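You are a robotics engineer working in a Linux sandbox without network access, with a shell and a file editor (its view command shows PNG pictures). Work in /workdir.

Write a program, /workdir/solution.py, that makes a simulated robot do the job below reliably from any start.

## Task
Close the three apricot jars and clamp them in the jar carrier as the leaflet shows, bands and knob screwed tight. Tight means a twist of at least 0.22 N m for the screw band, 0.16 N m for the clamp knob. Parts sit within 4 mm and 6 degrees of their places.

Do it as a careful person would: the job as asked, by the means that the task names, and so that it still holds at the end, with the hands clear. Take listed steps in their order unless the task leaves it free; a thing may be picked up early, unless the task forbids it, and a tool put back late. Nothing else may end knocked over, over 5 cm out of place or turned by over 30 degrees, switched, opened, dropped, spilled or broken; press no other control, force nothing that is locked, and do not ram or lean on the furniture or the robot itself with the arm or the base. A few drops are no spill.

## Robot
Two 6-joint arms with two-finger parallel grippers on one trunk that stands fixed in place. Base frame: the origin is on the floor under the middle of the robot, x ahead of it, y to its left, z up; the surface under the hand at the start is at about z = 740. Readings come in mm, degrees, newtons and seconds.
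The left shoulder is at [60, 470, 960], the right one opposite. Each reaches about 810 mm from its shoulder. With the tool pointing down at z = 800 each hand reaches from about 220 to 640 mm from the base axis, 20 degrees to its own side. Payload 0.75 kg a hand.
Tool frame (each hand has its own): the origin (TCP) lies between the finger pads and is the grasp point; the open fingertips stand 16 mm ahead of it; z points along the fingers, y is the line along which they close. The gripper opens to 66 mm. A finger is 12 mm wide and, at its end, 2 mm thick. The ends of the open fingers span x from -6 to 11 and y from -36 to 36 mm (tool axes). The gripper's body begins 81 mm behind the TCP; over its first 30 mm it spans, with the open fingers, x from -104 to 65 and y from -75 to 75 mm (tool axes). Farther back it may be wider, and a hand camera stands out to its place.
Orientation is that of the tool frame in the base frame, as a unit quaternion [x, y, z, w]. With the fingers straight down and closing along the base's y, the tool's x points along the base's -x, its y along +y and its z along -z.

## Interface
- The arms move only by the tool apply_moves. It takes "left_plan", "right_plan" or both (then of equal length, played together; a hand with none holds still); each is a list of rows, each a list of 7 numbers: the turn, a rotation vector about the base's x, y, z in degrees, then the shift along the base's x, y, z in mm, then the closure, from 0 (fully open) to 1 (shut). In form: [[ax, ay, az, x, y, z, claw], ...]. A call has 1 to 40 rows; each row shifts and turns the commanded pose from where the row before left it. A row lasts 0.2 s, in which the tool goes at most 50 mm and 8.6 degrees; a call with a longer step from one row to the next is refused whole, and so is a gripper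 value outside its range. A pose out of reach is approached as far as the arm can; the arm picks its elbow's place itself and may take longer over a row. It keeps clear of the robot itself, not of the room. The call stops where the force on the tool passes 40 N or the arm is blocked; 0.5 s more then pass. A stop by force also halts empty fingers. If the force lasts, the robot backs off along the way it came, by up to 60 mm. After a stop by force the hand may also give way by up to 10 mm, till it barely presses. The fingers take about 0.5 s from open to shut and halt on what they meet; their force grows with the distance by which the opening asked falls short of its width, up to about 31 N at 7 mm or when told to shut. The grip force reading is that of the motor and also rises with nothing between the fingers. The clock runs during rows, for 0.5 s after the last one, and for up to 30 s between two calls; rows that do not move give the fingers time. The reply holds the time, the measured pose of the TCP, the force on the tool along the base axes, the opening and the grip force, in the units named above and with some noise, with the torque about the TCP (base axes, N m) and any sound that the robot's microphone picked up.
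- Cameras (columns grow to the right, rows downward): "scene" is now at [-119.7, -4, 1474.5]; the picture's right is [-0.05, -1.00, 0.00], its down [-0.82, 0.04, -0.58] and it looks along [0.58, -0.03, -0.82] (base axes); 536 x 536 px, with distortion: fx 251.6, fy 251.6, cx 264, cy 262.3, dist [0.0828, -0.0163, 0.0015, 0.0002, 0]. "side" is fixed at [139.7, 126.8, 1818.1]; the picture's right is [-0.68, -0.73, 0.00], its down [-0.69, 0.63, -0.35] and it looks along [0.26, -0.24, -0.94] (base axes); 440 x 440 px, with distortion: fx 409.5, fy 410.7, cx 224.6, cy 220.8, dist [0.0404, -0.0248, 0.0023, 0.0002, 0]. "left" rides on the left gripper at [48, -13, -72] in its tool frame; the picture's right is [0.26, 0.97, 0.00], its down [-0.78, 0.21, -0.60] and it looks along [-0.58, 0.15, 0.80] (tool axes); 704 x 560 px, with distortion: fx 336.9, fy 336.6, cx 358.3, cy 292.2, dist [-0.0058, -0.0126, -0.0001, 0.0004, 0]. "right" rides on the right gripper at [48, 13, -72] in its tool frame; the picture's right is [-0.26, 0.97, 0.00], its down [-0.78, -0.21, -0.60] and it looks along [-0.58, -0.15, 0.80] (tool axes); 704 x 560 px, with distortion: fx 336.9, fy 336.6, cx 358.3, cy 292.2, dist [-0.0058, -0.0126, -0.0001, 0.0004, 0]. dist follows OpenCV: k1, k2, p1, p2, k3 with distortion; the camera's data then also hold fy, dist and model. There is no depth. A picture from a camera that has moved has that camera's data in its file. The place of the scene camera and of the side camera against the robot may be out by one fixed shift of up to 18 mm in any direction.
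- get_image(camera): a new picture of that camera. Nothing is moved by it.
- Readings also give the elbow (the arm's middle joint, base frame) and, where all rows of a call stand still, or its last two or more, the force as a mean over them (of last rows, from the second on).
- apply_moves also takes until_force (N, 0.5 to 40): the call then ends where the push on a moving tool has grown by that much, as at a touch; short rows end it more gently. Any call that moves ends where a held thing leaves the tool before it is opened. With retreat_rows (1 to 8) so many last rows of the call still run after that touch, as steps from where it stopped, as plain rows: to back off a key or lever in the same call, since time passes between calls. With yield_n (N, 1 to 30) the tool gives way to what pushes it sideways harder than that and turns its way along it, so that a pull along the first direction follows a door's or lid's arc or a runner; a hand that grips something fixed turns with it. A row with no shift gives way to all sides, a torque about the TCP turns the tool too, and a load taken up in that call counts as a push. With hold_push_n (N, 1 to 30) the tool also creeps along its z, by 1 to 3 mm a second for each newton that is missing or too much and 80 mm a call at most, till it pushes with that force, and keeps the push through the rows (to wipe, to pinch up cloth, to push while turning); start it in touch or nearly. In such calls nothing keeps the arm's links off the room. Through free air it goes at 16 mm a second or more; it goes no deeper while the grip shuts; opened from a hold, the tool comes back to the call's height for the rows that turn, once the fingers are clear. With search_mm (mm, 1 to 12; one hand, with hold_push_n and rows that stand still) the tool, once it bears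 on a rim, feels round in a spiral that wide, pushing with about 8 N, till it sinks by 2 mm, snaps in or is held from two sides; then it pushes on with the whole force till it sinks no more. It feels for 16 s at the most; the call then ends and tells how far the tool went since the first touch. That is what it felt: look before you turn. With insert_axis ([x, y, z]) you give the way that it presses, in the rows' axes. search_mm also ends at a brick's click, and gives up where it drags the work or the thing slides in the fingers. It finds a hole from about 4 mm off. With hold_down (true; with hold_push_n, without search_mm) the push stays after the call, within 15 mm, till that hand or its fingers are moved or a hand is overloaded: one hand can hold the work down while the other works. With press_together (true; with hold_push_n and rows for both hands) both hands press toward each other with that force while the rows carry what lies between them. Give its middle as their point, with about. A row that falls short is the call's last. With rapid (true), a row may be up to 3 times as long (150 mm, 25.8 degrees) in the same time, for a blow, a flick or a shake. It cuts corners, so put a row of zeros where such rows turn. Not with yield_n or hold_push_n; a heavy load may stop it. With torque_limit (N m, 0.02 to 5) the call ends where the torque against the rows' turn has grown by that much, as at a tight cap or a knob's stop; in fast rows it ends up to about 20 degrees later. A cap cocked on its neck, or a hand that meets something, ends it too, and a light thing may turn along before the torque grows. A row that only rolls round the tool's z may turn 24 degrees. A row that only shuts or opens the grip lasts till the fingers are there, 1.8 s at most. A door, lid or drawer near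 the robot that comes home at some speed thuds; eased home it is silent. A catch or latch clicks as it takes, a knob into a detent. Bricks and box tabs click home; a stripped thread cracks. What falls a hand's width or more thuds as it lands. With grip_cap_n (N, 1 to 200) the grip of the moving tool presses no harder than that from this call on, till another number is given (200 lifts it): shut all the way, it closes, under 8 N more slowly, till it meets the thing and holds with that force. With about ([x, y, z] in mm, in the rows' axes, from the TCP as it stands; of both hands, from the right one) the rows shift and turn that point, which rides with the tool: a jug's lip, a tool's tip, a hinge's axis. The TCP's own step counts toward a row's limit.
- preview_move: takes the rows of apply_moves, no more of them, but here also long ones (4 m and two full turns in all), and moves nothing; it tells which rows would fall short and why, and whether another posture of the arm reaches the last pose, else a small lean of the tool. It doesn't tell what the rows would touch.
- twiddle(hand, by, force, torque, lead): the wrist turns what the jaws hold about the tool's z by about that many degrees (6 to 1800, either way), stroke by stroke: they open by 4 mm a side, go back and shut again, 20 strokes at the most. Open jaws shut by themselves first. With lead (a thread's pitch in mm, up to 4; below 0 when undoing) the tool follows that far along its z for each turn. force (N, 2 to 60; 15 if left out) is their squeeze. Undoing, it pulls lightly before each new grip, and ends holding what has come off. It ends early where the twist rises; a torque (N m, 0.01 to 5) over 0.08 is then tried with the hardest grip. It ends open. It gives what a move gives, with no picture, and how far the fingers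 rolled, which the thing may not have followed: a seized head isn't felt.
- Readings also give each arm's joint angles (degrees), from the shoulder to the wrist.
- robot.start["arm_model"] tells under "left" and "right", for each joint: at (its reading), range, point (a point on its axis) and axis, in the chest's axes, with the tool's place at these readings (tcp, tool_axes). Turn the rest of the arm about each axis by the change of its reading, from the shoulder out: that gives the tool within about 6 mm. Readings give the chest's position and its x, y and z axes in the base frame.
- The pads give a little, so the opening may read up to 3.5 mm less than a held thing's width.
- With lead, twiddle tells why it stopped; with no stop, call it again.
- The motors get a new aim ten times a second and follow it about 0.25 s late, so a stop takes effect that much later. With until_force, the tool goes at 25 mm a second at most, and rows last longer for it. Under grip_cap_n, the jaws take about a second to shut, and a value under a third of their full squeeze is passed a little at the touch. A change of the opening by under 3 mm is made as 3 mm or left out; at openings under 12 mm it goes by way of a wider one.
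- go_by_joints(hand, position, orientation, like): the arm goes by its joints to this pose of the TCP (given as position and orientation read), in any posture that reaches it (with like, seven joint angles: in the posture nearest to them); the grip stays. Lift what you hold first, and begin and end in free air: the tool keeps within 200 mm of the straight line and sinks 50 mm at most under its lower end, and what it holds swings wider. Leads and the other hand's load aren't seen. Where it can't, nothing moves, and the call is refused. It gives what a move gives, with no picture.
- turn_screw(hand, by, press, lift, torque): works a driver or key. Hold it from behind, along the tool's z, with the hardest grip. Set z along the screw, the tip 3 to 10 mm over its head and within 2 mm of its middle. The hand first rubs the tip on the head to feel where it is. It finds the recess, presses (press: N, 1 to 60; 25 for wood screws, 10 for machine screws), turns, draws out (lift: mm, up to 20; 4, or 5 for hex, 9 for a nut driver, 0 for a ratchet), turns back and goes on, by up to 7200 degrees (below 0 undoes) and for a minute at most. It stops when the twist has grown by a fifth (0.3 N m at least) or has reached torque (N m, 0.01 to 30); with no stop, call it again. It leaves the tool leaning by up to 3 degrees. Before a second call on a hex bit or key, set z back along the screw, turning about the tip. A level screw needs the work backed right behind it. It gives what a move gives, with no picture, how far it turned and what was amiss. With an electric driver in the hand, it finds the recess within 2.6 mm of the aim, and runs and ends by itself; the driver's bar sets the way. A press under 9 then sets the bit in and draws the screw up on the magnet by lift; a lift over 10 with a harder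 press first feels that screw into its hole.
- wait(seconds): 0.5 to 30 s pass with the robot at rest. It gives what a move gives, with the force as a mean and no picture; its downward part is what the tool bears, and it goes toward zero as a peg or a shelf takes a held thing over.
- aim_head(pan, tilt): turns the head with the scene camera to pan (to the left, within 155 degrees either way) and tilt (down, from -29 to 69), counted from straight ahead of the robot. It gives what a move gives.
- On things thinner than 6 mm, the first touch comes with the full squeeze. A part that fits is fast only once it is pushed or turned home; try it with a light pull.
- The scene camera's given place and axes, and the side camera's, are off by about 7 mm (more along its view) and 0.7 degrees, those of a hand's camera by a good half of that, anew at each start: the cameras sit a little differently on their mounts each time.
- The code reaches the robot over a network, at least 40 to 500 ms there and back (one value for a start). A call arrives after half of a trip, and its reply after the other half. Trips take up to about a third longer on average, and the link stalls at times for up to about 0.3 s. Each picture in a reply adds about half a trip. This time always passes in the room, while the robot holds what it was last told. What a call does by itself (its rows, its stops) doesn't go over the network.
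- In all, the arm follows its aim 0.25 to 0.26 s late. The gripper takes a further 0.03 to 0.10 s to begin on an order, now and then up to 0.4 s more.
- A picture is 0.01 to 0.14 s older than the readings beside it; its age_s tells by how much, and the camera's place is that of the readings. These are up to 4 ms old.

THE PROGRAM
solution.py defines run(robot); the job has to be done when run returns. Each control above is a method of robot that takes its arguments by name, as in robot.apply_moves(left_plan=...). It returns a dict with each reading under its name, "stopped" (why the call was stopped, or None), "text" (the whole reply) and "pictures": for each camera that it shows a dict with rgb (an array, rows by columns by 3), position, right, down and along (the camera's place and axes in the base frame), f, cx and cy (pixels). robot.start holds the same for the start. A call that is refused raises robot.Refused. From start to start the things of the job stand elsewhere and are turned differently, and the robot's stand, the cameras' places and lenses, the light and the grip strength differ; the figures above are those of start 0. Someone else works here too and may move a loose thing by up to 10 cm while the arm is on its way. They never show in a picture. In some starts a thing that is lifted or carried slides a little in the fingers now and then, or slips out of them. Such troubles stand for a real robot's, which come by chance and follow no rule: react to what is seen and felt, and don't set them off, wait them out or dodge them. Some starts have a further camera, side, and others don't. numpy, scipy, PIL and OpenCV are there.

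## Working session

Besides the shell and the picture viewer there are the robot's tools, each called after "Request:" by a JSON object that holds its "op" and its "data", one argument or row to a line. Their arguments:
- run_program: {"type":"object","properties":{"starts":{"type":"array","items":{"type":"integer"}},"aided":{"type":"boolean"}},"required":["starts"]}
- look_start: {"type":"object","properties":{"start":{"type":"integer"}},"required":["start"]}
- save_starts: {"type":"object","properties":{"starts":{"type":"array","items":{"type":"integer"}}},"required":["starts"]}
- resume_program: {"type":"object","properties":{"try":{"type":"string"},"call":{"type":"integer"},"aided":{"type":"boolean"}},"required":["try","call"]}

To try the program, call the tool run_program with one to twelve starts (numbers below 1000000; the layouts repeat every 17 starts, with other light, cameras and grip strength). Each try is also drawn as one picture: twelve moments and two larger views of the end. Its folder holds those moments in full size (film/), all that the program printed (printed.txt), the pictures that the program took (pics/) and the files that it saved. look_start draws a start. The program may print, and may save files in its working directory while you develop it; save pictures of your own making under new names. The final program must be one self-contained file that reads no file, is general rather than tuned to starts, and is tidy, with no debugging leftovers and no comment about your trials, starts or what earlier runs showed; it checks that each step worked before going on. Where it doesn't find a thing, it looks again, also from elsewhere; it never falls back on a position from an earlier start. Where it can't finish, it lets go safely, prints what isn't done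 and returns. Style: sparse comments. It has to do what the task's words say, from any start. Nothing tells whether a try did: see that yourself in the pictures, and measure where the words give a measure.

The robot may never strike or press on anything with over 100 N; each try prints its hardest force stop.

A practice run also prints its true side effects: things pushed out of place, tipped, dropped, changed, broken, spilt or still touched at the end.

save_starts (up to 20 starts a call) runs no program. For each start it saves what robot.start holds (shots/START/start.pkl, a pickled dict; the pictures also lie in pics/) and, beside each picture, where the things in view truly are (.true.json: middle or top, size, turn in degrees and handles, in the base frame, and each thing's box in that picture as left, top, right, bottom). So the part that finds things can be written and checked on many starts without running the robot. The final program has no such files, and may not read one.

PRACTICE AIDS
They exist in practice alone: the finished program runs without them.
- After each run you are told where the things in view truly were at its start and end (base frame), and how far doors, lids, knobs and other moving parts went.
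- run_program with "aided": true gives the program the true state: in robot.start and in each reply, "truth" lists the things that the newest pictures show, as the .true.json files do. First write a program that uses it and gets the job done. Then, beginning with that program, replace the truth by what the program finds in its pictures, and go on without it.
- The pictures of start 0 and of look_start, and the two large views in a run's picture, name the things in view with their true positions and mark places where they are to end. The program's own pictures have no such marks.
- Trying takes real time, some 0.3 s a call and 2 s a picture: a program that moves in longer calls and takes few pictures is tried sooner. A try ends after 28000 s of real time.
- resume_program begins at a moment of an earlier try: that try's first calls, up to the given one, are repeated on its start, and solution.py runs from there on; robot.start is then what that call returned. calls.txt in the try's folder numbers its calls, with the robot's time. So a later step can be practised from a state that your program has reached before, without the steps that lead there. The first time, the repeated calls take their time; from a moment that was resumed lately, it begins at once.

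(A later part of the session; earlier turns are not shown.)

```bash
cd /workdir; sed -n 1040,1580p solution.py
```

```text
        room = min(70, *(flat(frame[:3, 3] - spot) - SHAPES[kind].radius - shape.radius for kind, frame in others))
        score = min(room, 3 * clearance(apply(grasp, points), others)[0]) - flat(spot - thing.frame[:3, 3]) / 25
        if room > 15 and score > best[0]:
            best = score, spot
    if best[0] < 0:
        raise Trouble(f'there is no room to set the {thing.kind} down')
    return best[1]


def in_zones(place, radius, zones):
    return any(flat(place - middle) < radius + size for middle, size in zones)


def viewpoints(arm, middle, count=7):
    """Poses that show the place from several sides and distances, with the wrist turned differently."""
    dice = np.random.default_rng(1)
    for roll in np.linspace(-80, 80, count):
        for _ in range(300):
            yaw, lean, side, spin, ahead, beside, distance = dice.uniform(
                [-15, -25, -12, -20, -.58, -.1, 240], [15, 25, 12, 20, -.2, .1, 330])
            axes = downward(bearing(middle - arm.shoulder) + yaw, lean) @ turn([side, 0, 0]) @ turn(UP * (roll + spin))
            sight = axes @ [ahead, beside, .8] / np.linalg.norm([ahead, beside, .8])
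            goal = pose(axes, middle - distance * sight - axes @ arm.mount[:3, 3])
            if goal[2, 3] > carry_height() - 10 and goal[0, 3] > BASE[0] + 50 and sight[2] < -.65 and arm.reaches(goal):
                yield goal
                break


STATION = np.array([304., 0, TABLE])    # both arms reach all wells here
HOLDS = (('left', -115), ('left', -98), ('right', 98))    # for each well, the hand that holds its jar and its heading
SITE = [(STATION, 103), (STATION + [100, 0, 0], 22)]    # places and radii; behind a full carrier no hand gets in
KEEP_FREE = SITE + [(STATION + well - back * heading(way), 30)
                    for well, (_, way) in zip(WELLS, HOLDS) for back in (90, 125, 160)]
SURVEY = [(240, 505, -5, 0), (440, 485, 10, -5), (550, 430, -45, 10), (535, 230, -50, 15),
          (360, 315, 15, -5), (400, 195, -20, -5), (255, 90, -10, 0)]    # x, y, yaw, lean of the left hand

# How far over its seat a part comes to rest when it is set on, and how much higher it first meets the rim.
RESTS = {'jar': (0, 16), 'lid': (0, 6), 'band': (6, 11), 'star': (0, 24), 'knob': (6.5, 1.5)}
FEELS = [np.zeros(3), *(1.5 * heading(np.array([0., 180, 60, 240, 120, 300]))), *(3 * heading(np.arange(0., 360, 45)))]
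Thread = namedtuple('Thread', 'pitch stroke most needed aim')
THREADS = {'band': Thread(4, 112, 1100, .22, .35), 'knob': Thread(1.25, 272, 3000, .16, .29)}

ON_TABLE, IN_PLACE = (5, 2.5, 0), (2.5, 2.5, 2)    # spreads of a guess


class Job:
    def __init__(self, robot):
        self.link = Link(robot)
        self.hands = {side: Hand(self.link, side) for side in HANDS}
        self.things = []       # what stands on the table, apart from the carrier
        self.carrier = None    # its frame, with x toward the first well
        self.fitted = []       # (kind, well)
        self.sightings = []
        self.calibrated = False
        self.holder = None
        self.surveys = 0

    # Looking

    def use(self, hand):
        for other in self.hands.values():
            if other is not hand and other is not self.holder:
                other.park()
        return hand

    def survey(self):
        """Views of the whole table, each time from somewhat other places."""
        views, sway = [], heading(137. * self.surveys) * (self.surveys > 0)
        self.surveys += 1
        for hand in self.hands.values():
            side = np.sign(self.use(hand).arm.shoulder[1])
            hand.grip(66)
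            for x, y, yaw, lean in SURVEY:
                plain = pose(downward(side * yaw, lean), [x, side * y, TABLE + 330])
                swayed = pose(downward(side * yaw + 15 * sway[0], lean), plain[:3, 3] + 20 * sway)
                hand.travel(swayed if hand.arm.reaches(swayed) else plain)
                views.append(hand.look())
        return views

    def assembly(self):
        return [Thing('carrier', self.carrier)] + [Thing(kind, self.seat(kind, well)) for kind, well in self.fitted]

    def note(self, view, hidden=()):
        """Adds what the view shows to what is known."""
        for thing in spot([view], [*self.assembly(), *hidden]):
            if all(other.kind == thing.kind for other in self.things if overlap(other, thing)):
                self.things = [other for other in self.things if not overlap(other, thing)] + [thing]

    def take_stock(self):
        views = self.survey()
        self.place_carrier(find_carrier(views, self.fitted, yaw_of(self.carrier) if self.fitted else 0))
        if not self.calibrated:
            self.calibrate()
        self.things, counted = [], [kind for kind, _ in self.fitted]
        for thing in spot([self.hands[view.side].placed(view) for view in views], self.assembly()):
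            counted.append(thing.kind.split()[-1])
            if counted.count(counted[-1]) <= SHAPES[thing.kind].count:
                self.things.append(thing)

    def place_carrier(self, frame):
        if frame is None:
            raise Trouble('the carrier is not where it was')
        near = yaw_of(self.carrier) if self.fitted else 0
        self.carrier = upright([*frame[:2, 3], TABLE], near + wrap(yaw_of(frame) - near, 120))

    def calibrate(self):
        """The hands look at the dots in the wells from many sides, which both can do only at the station."""
        group, middle = [], self.carrier[:3, 3]
        for hand in self.hands.values():
            self.use(hand).rise()
            for goal in viewpoints(hand.arm, middle):
                hand.move(goal)
                view = hand.look()
                if found := match_dots(view, middle):
                    group.append((view, *found))
        if len(group) < 5:
            raise Trouble('the wells of the carrier were not seen')
        arms = {side: hand.arm for side, hand in self.hands.items()}
        self.place_carrier(calibrate(arms, self.sightings + [group]))
        self.sightings.append(group)
        self.calibrated = flat(self.carrier[:3, 3] - STATION) < 20

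    def seat(self, kind, well):
        return self.carrier @ seat_of(kind, well)

    def yaw_over(self, hand, well):
        """Over a well, the fingers stand clear of the post."""
        straight = bearing(self.carrier[:3, 3] - hand.arm.shoulder)
        return straight if well is None else straight + wrap(yaw_of(self.carrier) + 120 * well - straight, 180)

    def inspect(self, hand, well):
        """A view from over the well or the post, which also brings the carrier's pose up to date."""
        self.use(hand).grip(66)
        foot = self.seat('jar', well)[:3, 3]
        hand.travel(pose(downward(self.yaw_over(hand, well)), [*foot[:2], carry_height()]))
        view = hand.look()
        self.place_carrier(measure_carrier(view, self.carrier, self.fitted))
        return view

    def regard(self, hand):
        """Brings the grip up to date; tells whether the load is held well."""
        load = hand.load if hand.load.kind == 'carrier' else measure_load(hand.look(), hand.load)
        hand.load = load or hand.load
        return load is not None and abs(hand.width - SHAPES[load.kind].width) < 3.5

    def check_grip(self, hand):
        if not self.regard(hand):
            raise Trouble(f'the {hand.load.kind} is not held as it should be')

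    # Handling things on the table

    def around(self, thing):
        """All that stands in the way of a hand that goes for the thing."""
        others = [other for other in self.things if thing.kind != other.kind or gap(other.frame, thing.frame) > 25]
        return others + self.assembly() * (thing.kind != 'carrier')

    def plan(self, thing, hands=None):
        hands = hands or self.hands.values()
        grasp = best_grasp(hands, thing, self.around(thing))
        if grasp.room < 3 and grasp.blocker is not None and any(grasp.blocker is other for other in self.things):
            blocker = grasp.blocker
            way = [(thing.frame[:3, 3] - back * heading(grasp.yaw), 80) for back in (0, 80, 160)]
            self.shift(blocker, best_grasp(self.hands.values(), blocker, self.around(blocker)), way)
            grasp = best_grasp(hands, thing, self.around(thing))
        return grasp

    def grab(self, thing, grasp):
        kind, hand = thing.kind, self.use(grasp.hand)
        hand.grip(SHAPES[kind].opening)
        hand.travel(hand.over(hover_pose(kind, grasp.over(thing))))
        self.note(hand.look())
        thing = next((other for other in self.things if other.kind == kind and overlap(other, thing)), thing)
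        hover, points = hover_pose(kind, grasp.over(thing)), gripper(SHAPES[kind].opening)
        if clearance(apply(hover, points), self.around(thing))[0] < 2:
            raise Trouble(f'there is no room over the {kind}')
        hand.move(hover, speed=20.)
        if kind == 'carrier':
            frame = measure_carrier(hand.look(), thing.frame, self.fitted)
        else:
            frame = measure(hand.look(), kind, thing.frame, ON_TABLE)
        if frame is None:
            raise Trouble(f'the {kind} is not where it was')
        goal = grasp.over(Thing(kind, frame))
        if clearance(apply(goal, points), self.around(thing))[0] < 0:
            raise Trouble(f'there is no room around the {kind}')
        self.seize(hand, kind, frame, goal)
        self.things = [other for other in self.things if gap(other.frame, frame) > 25]

    def pick(self, thing, grasp):
        self.grab(thing, grasp)
        grasp.hand.rise()
        self.check_grip(grasp.hand)

    def seize(self, hand, kind, frame, goal):
        shape, opening = SHAPES[kind], hand.width
        above = shifted(goal, UP * (shape.height - shape.grip + 23))
        hand.move(above, speed=12.)
        hand.settle(above, 1.2, 2.5, 1.5)
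        hand.move(goal, speed=6.)
        hand.settle(goal, 1., 1.2, 1.)
        grip = np.linalg.inv(hand.tool) @ frame
        if abs(hand.grip() - shape.width) > 3:
            hand.release(opening)
            raise Trouble(f'the fingers missed the {kind}')
        grip[1, 3] = 0
        hand.load = Thing(kind, grip)

    def touch_down(self, hand, foot, yaw, lean):
        """Lowers the load from a little over the table; tells how high it came to rest."""
        self.regard(hand)
        goal = holding_pose(hand.load.frame, foot - 3 * UP, yaw, lean)
        above = shifted(goal, UP * (20 if hand.load.kind == 'carrier' else 12))
        hand.move(above, speed=8.)
        hand.settle(above, 1.5, 3, 1.)
        return hand.lower(goal) - 3

    def leave(self, hand):
        kind, grip = hand.load
        thing = Thing(kind, on_table(hand.tool @ grip))
        hand.release(SHAPES[kind].opening)
        hand.rise()
        return thing

    def put_aside(self, hand, avoid=()):
        """Sets the load down on a free spot; a fallen jar is stood up, or turned so that this can be done next."""
        if hand.load.kind == 'fallen jar' and 0 < lean_of(hand.load.frame @ LYING) < 78:
            hand.load = Thing('jar', hand.load.frame @ LYING)
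        kind, avoid = hand.load.kind, [*KEEP_FREE, *avoid]
        swing, lean = 40 * (kind == 'fallen jar'), lean_of(hand.load.frame)
        for highest in (6, 6, 15, 15):
            held = Thing(kind, hand.tool @ hand.load.frame)
            foot = free_spot(hand, held, swing, lean, self.things + self.assembly(), avoid)
            yaw = bearing(foot - hand.arm.shoulder) + swing
            hand.travel(hand.over(holding_pose(hand.load.frame, foot + 25 * heading(yaw), yaw, lean)))
            view = hand.look()
            hand.load = measure_load(view, hand.load) or hand.load
            self.note(view, [Thing(kind, view.tool @ hand.load.frame)])
            if not self.within([(foot, SHAPES[kind].radius + 12)]):
                hand.travel(holding_pose(hand.load.frame, foot + 22 * UP, yaw, lean))
                if self.touch_down(hand, foot, yaw, lean) < highest:
                    self.things.append(self.leave(hand))
                    return self.things[-1]
            avoid.append((foot, 10))
        raise Trouble(f'there is no room to set the {kind} down')

    def shift(self, thing, grasp, avoid=()):
        self.pick(thing, grasp)
        return self.put_aside(grasp.hand, avoid)

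    def within(self, zones):
        return [thing for thing in self.things if in_zones(thing.frame[:3, 3], SHAPES[thing.kind].radius, zones)]

    def clear(self, zones):
        while found := self.within(zones):
            thing = max(found, key=lambda thing: SHAPES[thing.kind].height)
            self.shift(thing, self.plan(thing), zones)

    def nearest_hand(self, thing):
        return min(self.hands.values(), key=lambda hand: flat(thing.frame[:3, 3] - hand.arm.shoulder))

    def fetch(self, kind):
        """The handiest thing of a kind, brought to where a hand can take it from straight above."""
        found = [thing for thing in self.things if thing.kind.endswith(kind)]
        if not found:
            raise Trouble(f'no {kind} was found')
        thing = min(found, key=lambda thing: flat(thing.frame[:3, 3] - self.nearest_hand(thing).arm.shoulder))
        for _ in range(4):
            grasp = self.plan(thing)
            if thing.kind == kind and not grasp.lean:
                return thing, grasp
            thing = self.shift(thing, grasp)
            if thing.kind == kind:
                return thing, best_grasp([grasp.hand], thing, self.around(thing), [0])
        raise Trouble(f'the {kind} could not be stood up')

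    def carry_carrier(self):
        """Far out, the carrier is too heavy for the arm, which first draws it in over the table."""
        place, carrier = self.carrier[:3, 3], Thing('carrier', self.carrier)
        hand = self.nearest_hand(carrier)
        slide = heading(bearing(hand.arm.shoulder - place)) * max(flat(place - hand.arm.shoulder) - 590, 0)
        self.clear([*SITE, (place + slide / 2, 98), (place + slide, 98)])
        grasp = self.plan(carrier, [hand])
        self.grab(carrier, grasp)
        hand.move(shifted(hand.tool, slide + 5 * UP), speed=8.)
        self.land_carrier(hand, grasp.lean)
        return hand

    def land_carrier(self, hand, lean):
        yaw = bearing(STATION - hand.arm.shoulder)
        hand.travel(holding_pose(hand.load.frame, STATION + 22 * UP, yaw, lean))
        self.touch_down(hand, STATION, yaw, lean)
        self.place_carrier(self.leave(hand).frame)

    def turn_carrier(self):
        self.clear(SITE)
        carrier = Thing('carrier', self.carrier)
        grasp = best_grasp(self.hands.values(), carrier, self.around(carrier), [0])
        hand, straight = grasp.hand, bearing(STATION - grasp.hand.arm.shoulder)
        self.grab(carrier, grasp._replace(yaw=straight))
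        yaw = straight - yaw_of(self.carrier)
        hand.move(shifted(hand.tool, 35 * UP), holding_pose(hand.load.frame, STATION + 30 * UP, yaw), speed=8.)
        self.touch_down(hand, STATION, yaw, 0)
        self.place_carrier(self.leave(hand).frame)
        return hand

    def station_carrier(self):
        """Brings the carrier to where both hands reach its wells, with one well straight ahead."""
        for _ in range(5):
            slack, off = 2 if self.fitted else 1, flat(self.carrier[:3, 3] - STATION)
            if off < 6 * slack and abs(yaw_of(self.carrier)) < 5 * slack:
                return self.clear(SITE[1:])
            hand = self.turn_carrier() if off < 20 else self.carry_carrier()
            if self.calibrated:
                self.inspect(hand, None)
            else:
                self.take_stock()
        raise Trouble('the carrier could not be brought within reach of both hands')

    # Putting together

    def is_seated(self, frame, kind, well, over=0):
        seat = shifted(self.seat(kind, well), UP * over)
        if frame is None or gap(frame, seat) > 5.5 or not -6 < frame[2, 3] - seat[2, 3] < 3.2 or tilt_of(frame) > 5:
            return False
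        return kind != 'star' or abs(wrap(yaw_of(frame) - yaw_of(seat), 120)) < 3

    def find_in_carrier(self, hand, kind, well, over=0):
        view = self.inspect(hand, well)
        return measure(view, kind, shifted(self.seat(kind, well), UP * over), IN_PLACE)

    def aim(self, hand, well, foot, roll=0.):
        """The tool's pose that stands its load on this foot."""
        (kind, grip), yaw = hand.load, self.yaw_over(hand, well) + roll
        if kind == 'star':
            yaw += wrap(yaw_of(self.carrier) - yaw_of(holding_pose(grip, foot, yaw) @ grip), 120)
        return holding_pose(grip, foot, yaw)

    def offer(self, hand, well, foot):
        """Brings the load over its place."""
        rim = foot + UP * RESTS[hand.load.kind][1]
        hand.travel(hand.over(self.aim(hand, well, rim + 45 * UP)))
        frame = measure_carrier(hand.look(), self.carrier, self.fitted, hand.load)
        if frame is None or gap(frame, self.carrier) > 3 or abs(wrap(yaw_of(frame) - yaw_of(self.carrier))) > 3:
            raise Trouble('the carrier is not where it was')
        for height in (45, 8):
            hand.move(self.aim(hand, well, rim + height * UP), speed=12.)
            self.check_grip(hand)

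    def set_on(self, hand, well, foot):
        kind = hand.load.kind
        depth = RESTS[kind][1]
        highest = depth + 2 if kind == 'lid' else 3.5
        for offset in FEELS:
            aim = self.aim(hand, well, foot + offset, THREADS[kind].stroke / 2 if kind == 'knob' else 0)
            hand.settle(shifted(aim, UP * (depth + 4)))
            height = hand.lower(aim)
            for _ in range(3):
                if kind != 'lid' and 2.5 < height < depth + 3:
                    hand.wiggle()
                    height = hand.lower(aim)
            if self.regard(hand):
                frame = hand.tool @ hand.load.frame
                height = min(height, frame[2, 3] - foot[2]) if tilt_of(frame) < 7 else np.inf
            elif kind == 'band':
                raise Trouble('the band is askew in the fingers')
            if height < highest and (kind != 'knob' or self.start_thread(hand)):
                return
        raise Trouble(f'the {kind} did not go on')

    def put_on(self, hand, well, below):
        kind = hand.load.kind
        foot = np.r_[below[:2, 3], TABLE + SEAT[kind] + RESTS[kind][0]]
        self.offer(hand, well, foot)
        self.set_on(hand, well, foot)
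        hand.release(SHAPES[kind].width + 12)
        self.fitted.append((kind, well))
        hand.rise()

    def take_off(self, hand, kind, well, frame):
        hand.grip(SHAPES[kind].width + 12)
        self.seize(hand, kind, frame, grasp_pose(kind, frame[:3, 3], self.yaw_over(hand, well), 0))
        self.fitted.remove((kind, well))
        hand.rise()

    def fit(self, kind, well=None, hand=None):
        """Sets a part on, unless it is there, and makes sure that it sits; gives its frame."""
        self.station_carrier()
        hand, below = hand or self.hands['left'], self.seat(kind, well)
        if (kind, well) not in self.fitted:
            thing, grasp = self.fetch(kind)
            hand = grasp.hand
            if kind == 'band':
                below = self.fit('lid', well, hand)
            else:
                self.inspect(hand, well)
                below = self.seat(kind, well)
            self.pick(thing, grasp)
            self.put_on(hand, well, below)
        for tries in range(3):
            frame = self.find_in_carrier(hand, kind, well, RESTS[kind][0])
            if self.is_seated(frame, kind, well, RESTS[kind][0]):
                return frame
            if frame is None:
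                self.fitted.remove((kind, well))
            if frame is None or kind == 'knob' or tries == 2:
                raise Trouble(f'the {kind} does not sit in its place')
            self.take_off(hand, kind, well, frame)
            self.put_on(hand, well, below)

    def hold_jar(self, well):
        side, way = HOLDS[well]
        hand, forward = self.use(self.hands[side]), heading(way + yaw_of(self.carrier))
        goal = pose(downward(bearing(forward), 84), self.seat('jar', well)[:3, 3] + 57 * UP - 6 * forward)
        hand.grip(66)
        hand.park()
        hand.jump(shifted(goal, 140 * UP - 70 * forward), 60 * np.sign(hand.arm.shoulder[1]) * np.eye(6)[3])
        self.holder = hand
        hand.move(shifted(goal, 15 * UP - 70 * forward), shifted(goal, -45 * forward), speed=15.)
        hand.settle(shifted(goal, -45 * forward), 1, 2, 1.5)
        hand.move(goal, speed=8.)
        hand.settle(goal, 1, 2, 1.5)
        if abs(hand.grip() - SHAPES['jar'].width) > 3:
            raise Trouble('the fingers missed the jar')
        hand.send([hand.bearing_down(0)])
        return self.hands[HANDS[1 - HANDS.index(side)]]

    def free_jar(self):
        hand, self.holder = self.holder, None
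        hand.release(66)
        back = shifted(hand.tool, -70 * heading(bearing(hand.tool[:3, 2])))
        hand.move(shifted(back, 15 * UP), raised(back, TABLE + 215), speed=15.)
        hand.park()

    def stroke(self, hand, thread, running):
        """Turns clockwise under a light push; tells how far, and the twist beyond that of the free thread."""
        first = hand.angles[5]
        try:
            hand.roll(thread.stroke, hand.bearing_down(3), step=7.5, torque_limit=.18)
            doubt = 0
        except Stopped:
            doubt = 9
        twist = hand.twist - np.median(running)
        for count in range(22):
            if count and twist >= thread.aim or twist < .14 and count >= doubt:
                break
            hand.roll(max(1.2, -twist / STIFFNESS[5]) if twist < thread.aim else 0, hand.command, rest=2)
            twist = hand.twist - np.median(running)
        if twist < .14:
            running.append(hand.twist)
        return hand.angles[5] - first, twist

    def start_thread(self, hand):
        """Turns the knob and tries it with a light pull."""
        done, _ = self.stroke(hand, THREADS['knob'], [.05])
        height = hand.tool[2, 3]
        hand.send([hand.bearing_down(-4)], rest=2)
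        if hand.tool[2, 3] - height < 2.2:
            return True
        hand.move(shifted(hand.tool, 5 * UP), speed=8.)
        hand.roll(-done, hand.command)
        return False

    def tighten(self, kind, well=None):
        self.station_carrier()
        self.clear(KEEP_FREE)
        shape, thread = SHAPES[kind], THREADS[kind]
        held = 1 if well is None else well
        self.inspect(self.hands[HOLDS[held][0]], None)
        hand = self.hold_jar(held)
        frame = self.find_in_carrier(hand, kind, well, 4)
        if frame is None:
            raise Trouble(f'the {kind} is not in its place')
        middle = self.yaw_over(hand, well)
        goal = grasp_pose(kind, frame[:3, 3], middle + thread.stroke / 2, 0)
        opening, running, turned, twist = shape.width + 10, [.05], 0, 0
        hand.travel(shifted(goal, 28 * UP))
        hand.settle(shifted(goal, 28 * UP), 1, 2, 1)
        while twist < thread.needed + .04:
            if turned > thread.most:
                raise Trouble(f'the {kind} does not get tight')
            hand.settle(goal, .8, 1.5, 1)
            if abs(hand.grip() - shape.width) > 3:
                raise Trouble(f'the fingers missed the {kind}')
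            done, twist = self.stroke(hand, thread, running)
            hand.release(opening)
            turned += done
            if twist < thread.needed + .04:
                hand.roll(-done, hand.bearing_down(0))
                goal[2, 3] = max(goal[2, 3] - thread.pitch * done / 360, TABLE + SEAT[kind] + shape.grip)
        hand.rise()
        hand.park()
        self.free_jar()
        if not self.is_seated(self.find_in_carrier(hand, kind, well), kind, well):
            raise Trouble(f'the {kind} is tight but not down in its place')

    def let_go(self):
        for hand in self.hands.values():
            if hand is not self.holder and not hand.parked:
                if hand.load and hand.grip() > EMPTY:
                    if hand.load.kind == 'carrier':
                        self.land_carrier(hand, lean_of(hand.load.frame))
                    else:
                        self.put_aside(hand)
                hand.release(hand.width + 12)
                hand.park()
        if self.holder:
            self.free_jar()

    def steps(self):
        yield 'setting up the carrier', self.station_carrier, ()
        for kind in ('jar', 'lid', 'band'):
            for well in range(3):
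                yield f'setting on {kind} {well + 1}', self.fit, (kind, well)
        for well in range(3):
            yield f'tightening band {well + 1}', self.tighten, ('band', well)
        yield 'setting on the star', self.fit, ('star',)
        yield 'setting on the knob', self.fit, ('knob',)
        yield 'tightening the knob', self.tighten, ('knob',)


def run(robot):
    job = Job(robot)
    steps, failures, lost = list(job.steps()), 0, True
    while steps and failures < 6:
        name, step, arguments = steps[0]
        try:
            if lost:
                job.let_go()
                job.take_stock()
            step(*arguments)
            steps, failures, lost = steps[1:], 0, False
        except Trouble as trouble:
            print(f'{name}: {trouble}')
            failures, lost = failures + 1, True
    for _ in range(3):
        try:
            job.let_go()
            break
        except Trouble as trouble:
            print(f'letting go: {trouble}')
    print('Not done: ' + ', '.join(name for name, _, _ in steps) if steps else 'The jars are closed and clamped.')
```

Request:
{"op": "run_program", "data": {
  "starts": [51,52,57,59,60,61,62,63,64,65,66,67]
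}}

```text
start 51: the program ran to its end; ended at 1660 s after 952 calls; force stops 0; side effects: none; picture: runs/053_start51/film.png
truly, at the start (base frame, mm): jar carrier middle [488.0, -92.0, 806.0], turned -84.0 degrees; apricot jar middle [564.0, -260.0, 785.0], turned -97.0 degrees; sealing lid middle [640.0, -57.0, 746.0], turned -25.0 degrees; apricot jar middle [448.0, 80.0, 785.0], turned -76.0 degrees; sealing lid middle [265.0, -424.0, 746.0], turned -162.0 degrees; apricot jar middle [380.0, 371.0, 785.0], turned 120.0 degrees; sealing lid middle [738.0, -308.0, 746.0], turned 24.0 degrees; clamp star middle [528.0, 243.0, 748.0], turned 94.0 degrees; screw band middle [475.0, -589.0, 750.0], turned -55.0 degrees; screw band middle [331.0, -330.0, 750.0], turned 1.0 degrees; screw band middle [544.0, -344.0, 750.0], turned -71.0 degrees; clamp knob middle [454.0, -345.0, 754.0], turned -42.0 degrees
truly, at the end (base frame, mm): jar carrier middle [306.0, 2.0, 806.0], turned -91.0 degrees; apricot jar middle [280.0, 47.0, 793.0], turned 1.0 degrees; sealing lid middle [280.0, -42.0, 838.0], turned -2.0 degrees; apricot jar middle [280.0, -42.0, 793.0], turned -152.0 degrees; sealing lid middle [358.0, 1.0, 838.0], turned -175.0 degrees; apricot jar middle [357.0, 1.0, 793.0], turned 136.0 degrees; sealing lid middle [280.0, 48.0, 838.0], turned 130.0 degrees; clamp star middle [297.0, 15.0, 856.0], turned 30.0 degrees; screw band middle [280.0, 47.0, 838.0], turned -103.0 degrees; screw band middle [357.0, 1.0, 838.0], turned 147.0 degrees; screw band middle [280.0, -42.0, 838.0], turned 149.0 degrees; clamp knob middle [306.0, 2.0, 879.0], turned 13.0 degrees
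The jars are closed and clamped.

start 52: the program ran to its end; ended at 1744 s after 1035 calls; force stops 8, the hardest at 40 N; side effects: jc star is still touched; jc knob is still touched; jc band2 does not stay where it was left; jc jar0 does not stay where it was left; jc star does not stay where it was left; jc knob does not stay where it was left; picture: runs/053_start52/film.png
truly, at the start (base frame, mm): jar carrier middle [381.0, 81.0, 806.0], turned 179.0 degrees; apricot jar middle [601.0, 226.0, 785.0], turned 12.0 degrees; sealing lid middle [315.0, -170.0, 746.0], turned -38.0 degrees; apricot jar middle [589.0, 130.0, 785.0], turned 116.0 degrees; sealing lid middle [436.0, -132.0, 746.0], turned 67.0 degrees; apricot jar middle [313.0, 347.0, 785.0], turned -158.0 degrees; sealing lid middle [456.0, -387.0, 746.0], turned -39.0 degrees; clamp star middle [546.0, 546.0, 748.0], turned -45.0 degrees; screw band middle [564.0, 42.0, 750.0], turned 89.0 degrees; screw band middle [582.0, -99.0, 750.0], turned 81.0 degrees; screw band middle [555.0, -250.0, 750.0], turned 28.0 degrees; clamp knob middle [689.0, 196.0, 754.0], turned 178.0 degrees
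truly, at the end (base frame, mm): jar carrier middle [351.0, 209.0, 821.0], turned -40.0 degrees; apricot jar middle [369.0, 160.0, 805.0], turned 148.0 degrees; sealing lid middle [300.0, 216.0, 856.0], turned 82.0 degrees; apricot jar middle [383.0, 249.0, 809.0], turned -155.0 degrees; sealing lid middle [385.0, 247.0, 854.0], turned -103.0 degrees; apricot jar middle [299.0, 218.0, 811.0], turned 37.0 degrees; sealing lid middle [371.0, 158.0, 850.0], turned -120.0 degrees; clamp star middle [338.0, 210.0, 872.0], turned 81.0 degrees; screw band middle [385.0, 247.0, 854.0], turned -19.0 degrees; screw band middle [371.0, 158.0, 850.0], turned 136.0 degrees; screw band middle [301.0, 216.0, 856.0], turned -8.0 degrees; clamp knob middle [354.0, 205.0, 899.0], turned 158.0 degrees
setting on the knob: the left hand does not get to its place
setting on the knob: the left arm was stopped in row 6 (left hand): the force on the tool passed its limit at 40 N (the readings are from after the stop)
setting on the knob: the left arm was stopped in row 3 (left hand): the force on the tool passed its limit at 40 N (the readings are from after the stop)
setting on the knob: the left arm was stopped in row 3 (left hand): the force on the tool passed its limit at 40 N (the readings are from after the stop)
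setting on the knob: the left arm was stopped in row 6 (left hand): the force on the tool passed its limit at 40 N (the readings are from after the stop)
setting on the knob: the left arm was stopped in row 3 (left hand): the force on the tool passed its limit at 40 N (the readings are from after the stop)
letting go: the left arm was stopped in row 3 (left hand): the force on the tool passed its limit at 40 N (the readings are from after the stop)
letting go: the left arm was stopped in row 6 (left hand): the force on the tool passed its limit at 40 N (the readings are from after the stop)
letting go: the left arm was stopped in row 6 (left hand): the force on the tool passed its limit at 40 N (the readings are from after the stop)
Not done: setting on the knob, tightening the knob

start 57: the program ran to its end; ended at 1832 s after 1044 calls; force stops 0; side effects: none; picture: runs/053_start57/film.png
truly, at the start (base frame, mm): jar carrier middle [561.0, 22.0, 806.0], turned 5.0 degrees; apricot jar middle [366.0, -20.0, 785.0], turned 44.0 degrees; sealing lid middle [458.0, -175.0, 746.0], turned -53.0 degrees; apricot jar middle [322.0, 296.0, 785.0], turned -109.0 degrees; sealing lid middle [601.0, -405.0, 746.0], turned 178.0 degrees; apricot jar middle [323.0, 117.0, 785.0], turned 144.0 degrees; sealing lid middle [500.0, -384.0, 746.0], turned -14.0 degrees; clamp star middle [563.0, 255.0, 748.0], turned 174.0 degrees; screw band middle [455.0, -299.0, 750.0], turned 158.0 degrees; screw band middle [574.0, -334.0, 750.0], turned -1.0 degrees; screw band middle [697.0, -123.0, 750.0], turned -162.0 degrees; clamp knob middle [548.0, -189.0, 754.0], turned 81.0 degrees
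truly, at the end (base frame, mm): jar carrier middle [301.0, 1.0, 806.0], turned 30.0 degrees; apricot jar middle [353.0, 0.0, 793.0], turned -6.0 degrees; sealing lid middle [277.0, 45.0, 838.0], turned 30.0 degrees; apricot jar middle [276.0, 46.0, 793.0], turned -138.0 degrees; sealing lid middle [275.0, -43.0, 838.0], turned -96.0 degrees; apricot jar middle [274.0, -43.0, 793.0], turned 69.0 degrees; sealing lid middle [354.0, -1.0, 838.0], turned -23.0 degrees; clamp star middle [292.0, -13.0, 856.0], turned 150.0 degrees; screw band middle [353.0, 0.0, 838.0], turned -61.0 degrees; screw band middle [276.0, 46.0, 838.0], turned -78.0 degrees; screw band middle [274.0, -43.0, 838.0], turned 46.0 degrees; clamp knob middle [301.0, 1.0, 879.0], turned 120.0 degrees
setting up the carrier: the jar is not where it was
The jars are closed and clamped.

start 59: the program ran to its end; ended at 1905 s after 1080 calls; force stops 0; side effects: none; picture: runs/053_start59/film.png
truly, at the start (base frame, mm): jar carrier middle [593.0, 33.0, 806.0], turned -142.0 degrees; apricot jar middle [314.0, 398.0, 785.0], turned -154.0 degrees; sealing lid middle [428.0, -4.0, 746.0], turned 1.0 degrees; apricot jar middle [489.0, 201.0, 785.0], turned -90.0 degrees; sealing lid middle [414.0, 86.0, 746.0], turned 103.0 degrees; apricot jar middle [422.0, 407.0, 785.0], turned 135.0 degrees; sealing lid middle [400.0, -127.0, 746.0], turned 38.0 degrees; clamp star middle [641.0, 268.0, 748.0], turned -180.0 degrees; screw band middle [611.0, -371.0, 750.0], turned 139.0 degrees; screw band middle [503.0, -281.0, 750.0], turned 162.0 degrees; screw band middle [587.0, -274.0, 750.0], turned -175.0 degrees; clamp knob middle [415.0, -269.0, 754.0], turned -139.0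 degrees
truly, at the end (base frame, mm): jar carrier middle [304.0, 2.0, 806.0], turned 150.0 degrees; apricot jar middle [355.0, 2.0, 793.0], turned -141.0 degrees; sealing lid middle [355.0, 2.0, 838.0], turned -51.0 degrees; apricot jar middle [277.0, -43.0, 793.0], turned -178.0 degrees; sealing lid middle [277.0, 46.0, 838.0], turned 94.0 degrees; apricot jar middle [277.0, 45.0, 793.0], turned 82.0 degrees; sealing lid middle [278.0, -43.0, 838.0], turned 55.0 degrees; clamp star middle [296.0, -12.0, 856.0], turned 151.0 degrees; screw band middle [277.0, 45.0, 838.0], turned 47.0 degrees; screw band middle [355.0, 2.0, 838.0], turned -59.0 degrees; screw band middle [277.0, -43.0, 838.0], turned 43.0 degrees; clamp knob middle [304.0, 2.0, 879.0], turned -102.0 degrees
The jars are closed and clamped.

start 60: the program ran to its end; ended at 1789 s after 1047 calls; force stops 0; side effects: none; picture: runs/053_start60/film.png
truly, at the start (base frame, mm): jar carrier middle [411.0, -68.0, 806.0], turned -27.0 degrees; apricot jar middle [353.0, 124.0, 785.0], turned -165.0 degrees; sealing lid middle [350.0, -298.0, 746.0], turned 171.0 degrees; apricot jar middle [479.0, 254.0, 785.0], turned -126.0 degrees; sealing lid middle [607.0, -121.0, 746.0], turned -73.0 degrees; apricot jar middle [636.0, 367.0, 785.0], turned -74.0 degrees; sealing lid middle [693.0, -230.0, 746.0], turned -155.0 degrees; clamp star middle [662.0, 127.0, 748.0], turned 89.0 degrees; screw band middle [623.0, -334.0, 750.0], turned -109.0 degrees; screw band middle [515.0, -360.0, 750.0], turned -29.0 degrees; screw band middle [626.0, -455.0, 750.0], turned 89.0 degrees; clamp knob middle [506.0, -228.0, 754.0], turned -112.0 degrees
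truly, at the end (base frame, mm): jar carrier middle [299.0, 3.0, 806.0], turned 30.0 degrees; apricot jar middle [351.0, 2.0, 793.0], turned -128.0 degrees; sealing lid middle [351.0, 2.0, 838.0], turned 134.0 degrees; apricot jar middle [274.0, 48.0, 793.0], turned -161.0 degrees; sealing lid middle [274.0, 49.0, 838.0], turned 11.0 degrees; apricot jar middle [273.0, -42.0, 793.0], turned 175.0 degrees; sealing lid middle [273.0, -42.0, 838.0], turned -114.0 degrees; clamp star middle [291.0, 16.0, 856.0], turned 30.0 degrees; screw band middle [273.0, -42.0, 838.0], turned 113.0 degrees; screw band middle [351.0, 2.0, 838.0], turned 127.0 degrees; screw band middle [274.0, 48.0, 838.0], turned 18.0 degrees; clamp knob middle [299.0, 3.0, 879.0], turned -66.0 degrees
setting on jar 1: the jar is not where it was
The jars are closed and clamped.

start 61: the program ran to its end; ended at 2074 s after 1193 calls; force stops 0; side effects: none; picture: runs/053_start61/film.png
truly, at the start (base frame, mm): jar carrier middle [477.0, -185.0, 806.0], turned 27.0 degrees; apricot jar middle [433.0, 23.0, 785.0], turned 83.0 degrees; sealing lid middle [284.0, -346.0, 746.0], turned -36.0 degrees; apricot jar middle [493.0, 243.0, 785.0], turned 31.0 degrees; sealing lid middle [605.0, -565.0, 746.0], turned -82.0 degrees; apricot jar middle [398.0, 130.0, 785.0], turned 137.0 degrees; sealing lid middle [701.0, -181.0, 746.0], turned 22.0 degrees; clamp star middle [569.0, 77.0, 748.0], turned -89.0 degrees; screw band middle [559.0, -421.0, 750.0], turned -8.0 degrees; screw band middle [296.0, -480.0, 750.0], turned -124.0 degrees; screw band middle [679.0, -380.0, 750.0], turned 179.0 degrees; clamp knob middle [726.0, -284.0, 754.0], turned 99.0 degrees
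truly, at the end (base frame, mm): jar carrier middle [305.0, -1.0, 806.0], turned 31.0 degrees; apricot jar middle [356.0, -1.0, 793.0], turned 133.0 degrees; sealing lid middle [356.0, -1.0, 838.0], turned -63.0 degrees; apricot jar middle [281.0, -46.0, 793.0], turned -59.0 degrees; sealing lid middle [278.0, 42.0, 838.0], turned 48.0 degrees; apricot jar middle [278.0, 42.0, 793.0], turned 123.0 degrees; sealing lid middle [281.0, -46.0, 838.0], turned 58.0 degrees; clamp star middle [322.0, -1.0, 856.0], turned -89.0 degrees; screw band middle [278.0, 42.0, 838.0], turned -74.0 degrees; screw band middle [356.0, -1.0, 838.0], turned 39.0 degrees; screw band middle [281.0, -46.0, 838.0], turned 47.0 degrees; clamp knob middle [305.0, -1.0, 879.0], turned 124.0 degrees
setting up the carrier: the carrier is not where it was
setting on lid 2: the right hand does not get to its place
The jars are closed and clamped.

start 62: the program ran to its end; ended at 1785 s after 1027 calls; force stops 0; side effects: none; picture: runs/053_start62/film.png
truly, at the start (base frame, mm): jar carrier middle [370.0, -37.0, 806.0], turned -1.0 degrees; apricot jar middle [310.0, 117.0, 785.0], turned -105.0 degrees; sealing lid middle [572.0, -172.0, 746.0], turned 144.0 degrees; apricot jar middle [451.0, 306.0, 785.0], turned 177.0 degrees; sealing lid middle [454.0, -594.0, 746.0], turned -112.0 degrees; apricot jar middle [656.0, -72.0, 785.0], turned 136.0 degrees; sealing lid middle [651.0, -184.0, 746.0], turned 66.0 degrees; clamp star middle [579.0, 113.0, 748.0], turned -152.0 degrees; screw band middle [497.0, -261.0, 750.0], turned 29.0 degrees; screw band middle [599.0, -347.0, 750.0], turned -89.0 degrees; screw band middle [670.0, -268.0, 750.0], turned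 -15.0 degrees; clamp knob middle [486.0, -493.0, 754.0], turned -31.0 degrees
truly, at the end (base frame, mm): jar carrier middle [303.0, -5.0, 806.0], turned 29.0 degrees; apricot jar middle [354.0, -6.0, 793.0], turned -48.0 degrees; sealing lid middle [277.0, 41.0, 838.0], turned -125.0 degrees; apricot jar middle [278.0, 41.0, 793.0], turned 141.0 degrees; sealing lid middle [354.0, -6.0, 838.0], turned -93.0 degrees; apricot jar middle [276.0, -49.0, 793.0], turned 162.0 degrees; sealing lid middle [275.0, -49.0, 838.0], turned 98.0 degrees; clamp star middle [295.0, -19.0, 856.0], turned 149.0 degrees; screw band middle [354.0, -6.0, 838.0], turned 171.0 degrees; screw band middle [278.0, 41.0, 838.0], turned -166.0 degrees; screw band middle [276.0, -49.0, 838.0], turned -158.0 degrees; clamp knob middle [303.0, -5.0, 879.0], turned 44.0 degrees
The jars are closed and clamped.

start 63: the program ran to its end; ended at 1751 s after 975 calls; force stops 0; side effects: none; picture: runs/053_start63/film.png
truly, at the start (base frame, mm): jar carrier middle [454.0, -11.0, 806.0], turned -87.0 degrees; apricot jar middle [409.0, 164.0, 785.0], turned 122.0 degrees; sealing lid middle [425.0, -349.0, 746.0], turned 48.0 degrees; apricot jar middle [399.0, 316.0, 785.0], turned -79.0 degrees; sealing lid middle [512.0, -163.0, 746.0], turned 47.0 degrees; apricot jar middle [469.0, 400.0, 785.0], turned 171.0 degrees; sealing lid middle [364.0, -169.0, 746.0], turned -64.0 degrees; clamp star middle [581.0, 237.0, 748.0], turned 103.0 degrees; screw band middle [671.0, -348.0, 750.0], turned -25.0 degrees; screw band middle [469.0, -248.0, 750.0], turned -111.0 degrees; screw band middle [582.0, -321.0, 750.0], turned 153.0 degrees; clamp knob middle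 [587.0, -238.0, 754.0], turned -166.0 degrees
truly, at the end (base frame, mm): jar carrier middle [308.0, 0.0, 806.0], turned -89.0 degrees; apricot jar middle [283.0, -45.0, 793.0], turned 45.0 degrees; sealing lid middle [361.0, 1.0, 838.0], turned 31.0 degrees; apricot jar middle [360.0, 1.0, 793.0], turned -54.0 degrees; sealing lid middle [283.0, -44.0, 838.0], turned 76.0 degrees; apricot jar middle [280.0, 45.0, 793.0], turned 123.0 degrees; sealing lid middle [280.0, 45.0, 838.0], turned 13.0 degrees; clamp star middle [300.0, 14.0, 856.0], turned 31.0 degrees; screw band middle [283.0, -45.0, 838.0], turned -170.0 degrees; screw band middle [360.0, 1.0, 838.0], turned 22.0 degrees; screw band middle [280.0, 45.0, 838.0], turned 64.0 degrees; clamp knob middle [308.0, 0.0, 879.0], turned -121.0 degrees
The jars are closed and clamped.

start 64: the program ran to its end; ended at 1998 s after 1121 calls; force stops 0; side effects: none; picture: runs/053_start64/film.png
truly, at the start (base frame, mm): jar carrier middle [574.0, 80.0, 806.0], turned -78.0 degrees; apricot jar middle [375.0, 134.0, 785.0], turned 30.0 degrees; sealing lid middle [426.0, 236.0, 746.0], turned -154.0 degrees; apricot jar middle [260.0, 304.0, 785.0], turned -6.0 degrees; sealing lid middle [652.0, -87.0, 746.0], turned -68.0 degrees; apricot jar middle [535.0, 578.0, 785.0], turned -50.0 degrees; sealing lid middle [690.0, -174.0, 746.0], turned 169.0 degrees; clamp star middle [647.0, 342.0, 748.0], turned -5.0 degrees; screw band middle [314.0, -294.0, 750.0], turned 20.0 degrees; screw band middle [546.0, -218.0, 750.0], turned -178.0 degrees; screw band middle [407.0, -92.0, 750.0], turned 99.0 degrees; clamp knob middle [536.0, -354.0, 754.0], turned -89.0 degrees
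truly, at the end (base frame, mm): jar carrier middle [301.0, 4.0, 806.0], turned -90.0 degrees; apricot jar middle [275.0, 48.0, 793.0], turned 17.0 degrees; sealing lid middle [353.0, 5.0, 838.0], turned -116.0 degrees; apricot jar middle [353.0, 5.0, 793.0], turned 28.0 degrees; sealing lid middle [275.0, -41.0, 838.0], turned -41.0 degrees; apricot jar middle [275.0, -41.0, 793.0], turned 175.0 degrees; sealing lid middle [276.0, 48.0, 838.0], turned -99.0 degrees; clamp star middle [317.0, 4.0, 856.0], turned -88.0 degrees; screw band middle [353.0, 5.0, 838.0], turned 163.0 degrees; screw band middle [275.0, -41.0, 838.0], turned 18.0 degrees; screw band middle [275.0, 48.0, 838.0], turned 40.0 degrees; clamp knob middle [301.0, 4.0, 879.0], turned -26.0 degrees
setting on lid 1: the fingers missed the lid
setting on the star: the left arm was stopped in row 6 (left hand): the held thing left the tool
setting on the star: the left arm was stopped in row 9 (left hand): the held thing left the tool
The jars are closed and clamped.

start 65: the program ran to its end; ended at 905 s after 497 calls; force stops 0; side effects: none; picture: runs/053_start65/film.png
truly, at the start (base frame, mm): jar carrier middle [559.0, -11.0, 806.0], turned -103.0 degrees; apricot jar middle [391.0, -85.0, 785.0], turned -47.0 degrees; sealing lid middle [499.0, -173.0, 746.0], turned 112.0 degrees; apricot jar middle [589.0, 389.0, 785.0], turned -162.0 degrees; sealing lid middle [544.0, -261.0, 746.0], turned -89.0 degrees; apricot jar middle [320.0, 151.0, 785.0], turned 135.0 degrees; sealing lid middle [544.0, -496.0, 746.0], turned 141.0 degrees; clamp star middle [529.0, 229.0, 748.0], turned -107.0 degrees; screw band middle [692.0, -323.0, 750.0], turned -67.0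 degrees; screw band middle [394.0, -326.0, 750.0], turned -10.0 degrees; screw band middle [673.0, -201.0, 750.0], turned 99.0 degrees; clamp knob middle [575.0, -200.0, 754.0], turned 83.0 degrees
truly, at the end (base frame, mm): jar carrier middle [248.0, 32.0, 806.0], turned -92.0 degrees; apricot jar middle [390.0, -196.0, 785.0], turned -57.0 degrees; sealing lid middle [510.0, -370.0, 747.0], turned 90.0 degrees; apricot jar middle [589.0, 389.0, 785.0], turned -162.0 degrees; sealing lid middle [544.0, -261.0, 746.0], turned -89.0 degrees; apricot jar middle [339.0, 299.0, 785.0], turned 155.0 degrees; sealing lid middle [544.0, -496.0, 746.0], turned 141.0 degrees; clamp star middle [529.0, 229.0, 748.0], turned -107.0 degrees; screw band middle [692.0, -323.0, 750.0], turned -67.0 degrees; screw band middle [394.0, -326.0, 750.0], turned -10.0 degrees; screw band middle [673.0, -201.0, 750.0], turned 99.0 degrees; clamp knob middle [575.0, -200.0, 754.0], turned 83.0 degrees
setting on jar 1: the carrier is not where it was
setting on jar 1: the left arm was stopped in row 12 (left hand): the held thing left the tool
setting on jar 1: the left arm was stopped in row 12 (left hand): the held thing left the tool
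setting on jar 1: the left arm was stopped in row 12 (left hand): the held thing left the tool
setting on jar 1: the left arm was stopped in row 12 (left hand): the held thing left the tool
setting on jar 1: the left arm was stopped in row 12 (left hand): the held thing left the tool
Not done: setting on jar 1, setting on jar 2, setting on jar 3, setting on lid 1, setting on lid 2, setting on lid 3, setting on band 1, setting on band 2, setting on band 3, tightening band 1, tightening band 2, tightening band 3, setting on the star, setting on the knob, tightening the knob

start 66: the program ran to its end; ended at 1949 s after 1147 calls; force stops 0; side effects: none; picture: runs/053_start66/film.png
truly, at the start (base frame, mm): jar carrier middle [523.0, 39.0, 806.0], turned -96.0 degrees; apricot jar middle [356.0, 238.0, 785.0], turned -41.0 degrees; sealing lid middle [585.0, -249.0, 746.0], turned 97.0 degrees; apricot jar middle [403.0, 387.0, 785.0], turned -146.0 degrees; sealing lid middle [345.0, 34.0, 746.0], turned 98.0 degrees; apricot jar middle [392.0, 502.0, 785.0], turned 45.0 degrees; sealing lid middle [584.0, -349.0, 746.0], turned -75.0 degrees; clamp star middle [560.0, 291.0, 748.0], turned -88.0 degrees; screw band middle [598.0, -149.0, 750.0], turned 10.0 degrees; screw band middle [426.0, -180.0, 750.0], turned 156.0 degrees; screw band middle [368.0, -346.0, 750.0], turned -63.0 degrees; clamp knob middle [675.0, -103.0, 754.0], turned 118.0 degrees
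truly, at the end (base frame, mm): jar carrier middle [305.0, -1.0, 806.0], turned -92.0 degrees; apricot jar middle [278.0, -44.0, 793.0], turned -126.0 degrees; sealing lid middle [279.0, -44.0, 838.0], turned 132.0 degrees; apricot jar middle [279.0, 45.0, 793.0], turned 168.0 degrees; sealing lid middle [356.0, -4.0, 838.0], turned 153.0 degrees; apricot jar middle [357.0, -3.0, 793.0], turned 40.0 degrees; sealing lid middle [279.0, 45.0, 838.0], turned 31.0 degrees; clamp star middle [321.0, -2.0, 856.0], turned -92.0 degrees; screw band middle [278.0, -45.0, 838.0], turned -143.0 degrees; screw band middle [279.0, 45.0, 838.0], turned 37.0 degrees; screw band middle [357.0, -3.0, 838.0], turned 76.0 degrees; clamp knob middle [305.0, -1.0, 879.0], turned 158.0 degrees
The jars are closed and clamped.

start 67: the program ran to its end; ended at 1976 s after 1116 calls; force stops 0; side effects: none; picture: runs/053_start67/film.png
truly, at the start (base frame, mm): jar carrier middle [392.0, 41.0, 806.0], turned 31.0 degrees; apricot jar middle [648.0, 174.0, 785.0], turned 48.0 degrees; sealing lid middle [647.0, -217.0, 746.0], turned 65.0 degrees; apricot jar middle [470.0, 274.0, 785.0], turned 1.0 degrees; sealing lid middle [647.0, -336.0, 746.0], turned -169.0 degrees; apricot jar middle [265.0, 211.0, 785.0], turned 169.0 degrees; sealing lid middle [346.0, -147.0, 746.0], turned 161.0 degrees; clamp star middle [563.0, 442.0, 748.0], turned 31.0 degrees; screw band middle [324.0, -276.0, 750.0], turned -166.0 degrees; screw band middle [414.0, -274.0, 750.0], turned -62.0 degrees; screw band middle [602.0, -103.0, 750.0], turned 162.0 degrees; clamp knob middle [550.0, 21.0, 754.0], turned -1.0 degrees
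truly, at the end (base frame, mm): jar carrier middle [298.0, -1.0, 806.0], turned 30.0 degrees; apricot jar middle [272.0, -46.0, 793.0], turned -47.0 degrees; sealing lid middle [272.0, -46.0, 838.0], turned 101.0 degrees; apricot jar middle [272.0, 43.0, 793.0], turned -32.0 degrees; sealing lid middle [272.0, 44.0, 838.0], turned -63.0 degrees; apricot jar middle [349.0, -2.0, 793.0], turned -141.0 degrees; sealing lid middle [349.0, -2.0, 838.0], turned 115.0 degrees; clamp star middle [290.0, 13.0, 856.0], turned 29.0 degrees; screw band middle [349.0, -2.0, 838.0], turned -39.0 degrees; screw band middle [272.0, 43.0, 838.0], turned -161.0 degrees; screw band middle [272.0, -46.0, 838.0], turned 1.0 degrees; clamp knob middle [298.0, -1.0, 879.0], turned -62.0 degrees
setting up the carrier: the carrier is not where it was
setting on the star: the left arm was stopped in row 5 (left hand): the held thing left the tool
The jars are closed and clamped.
```

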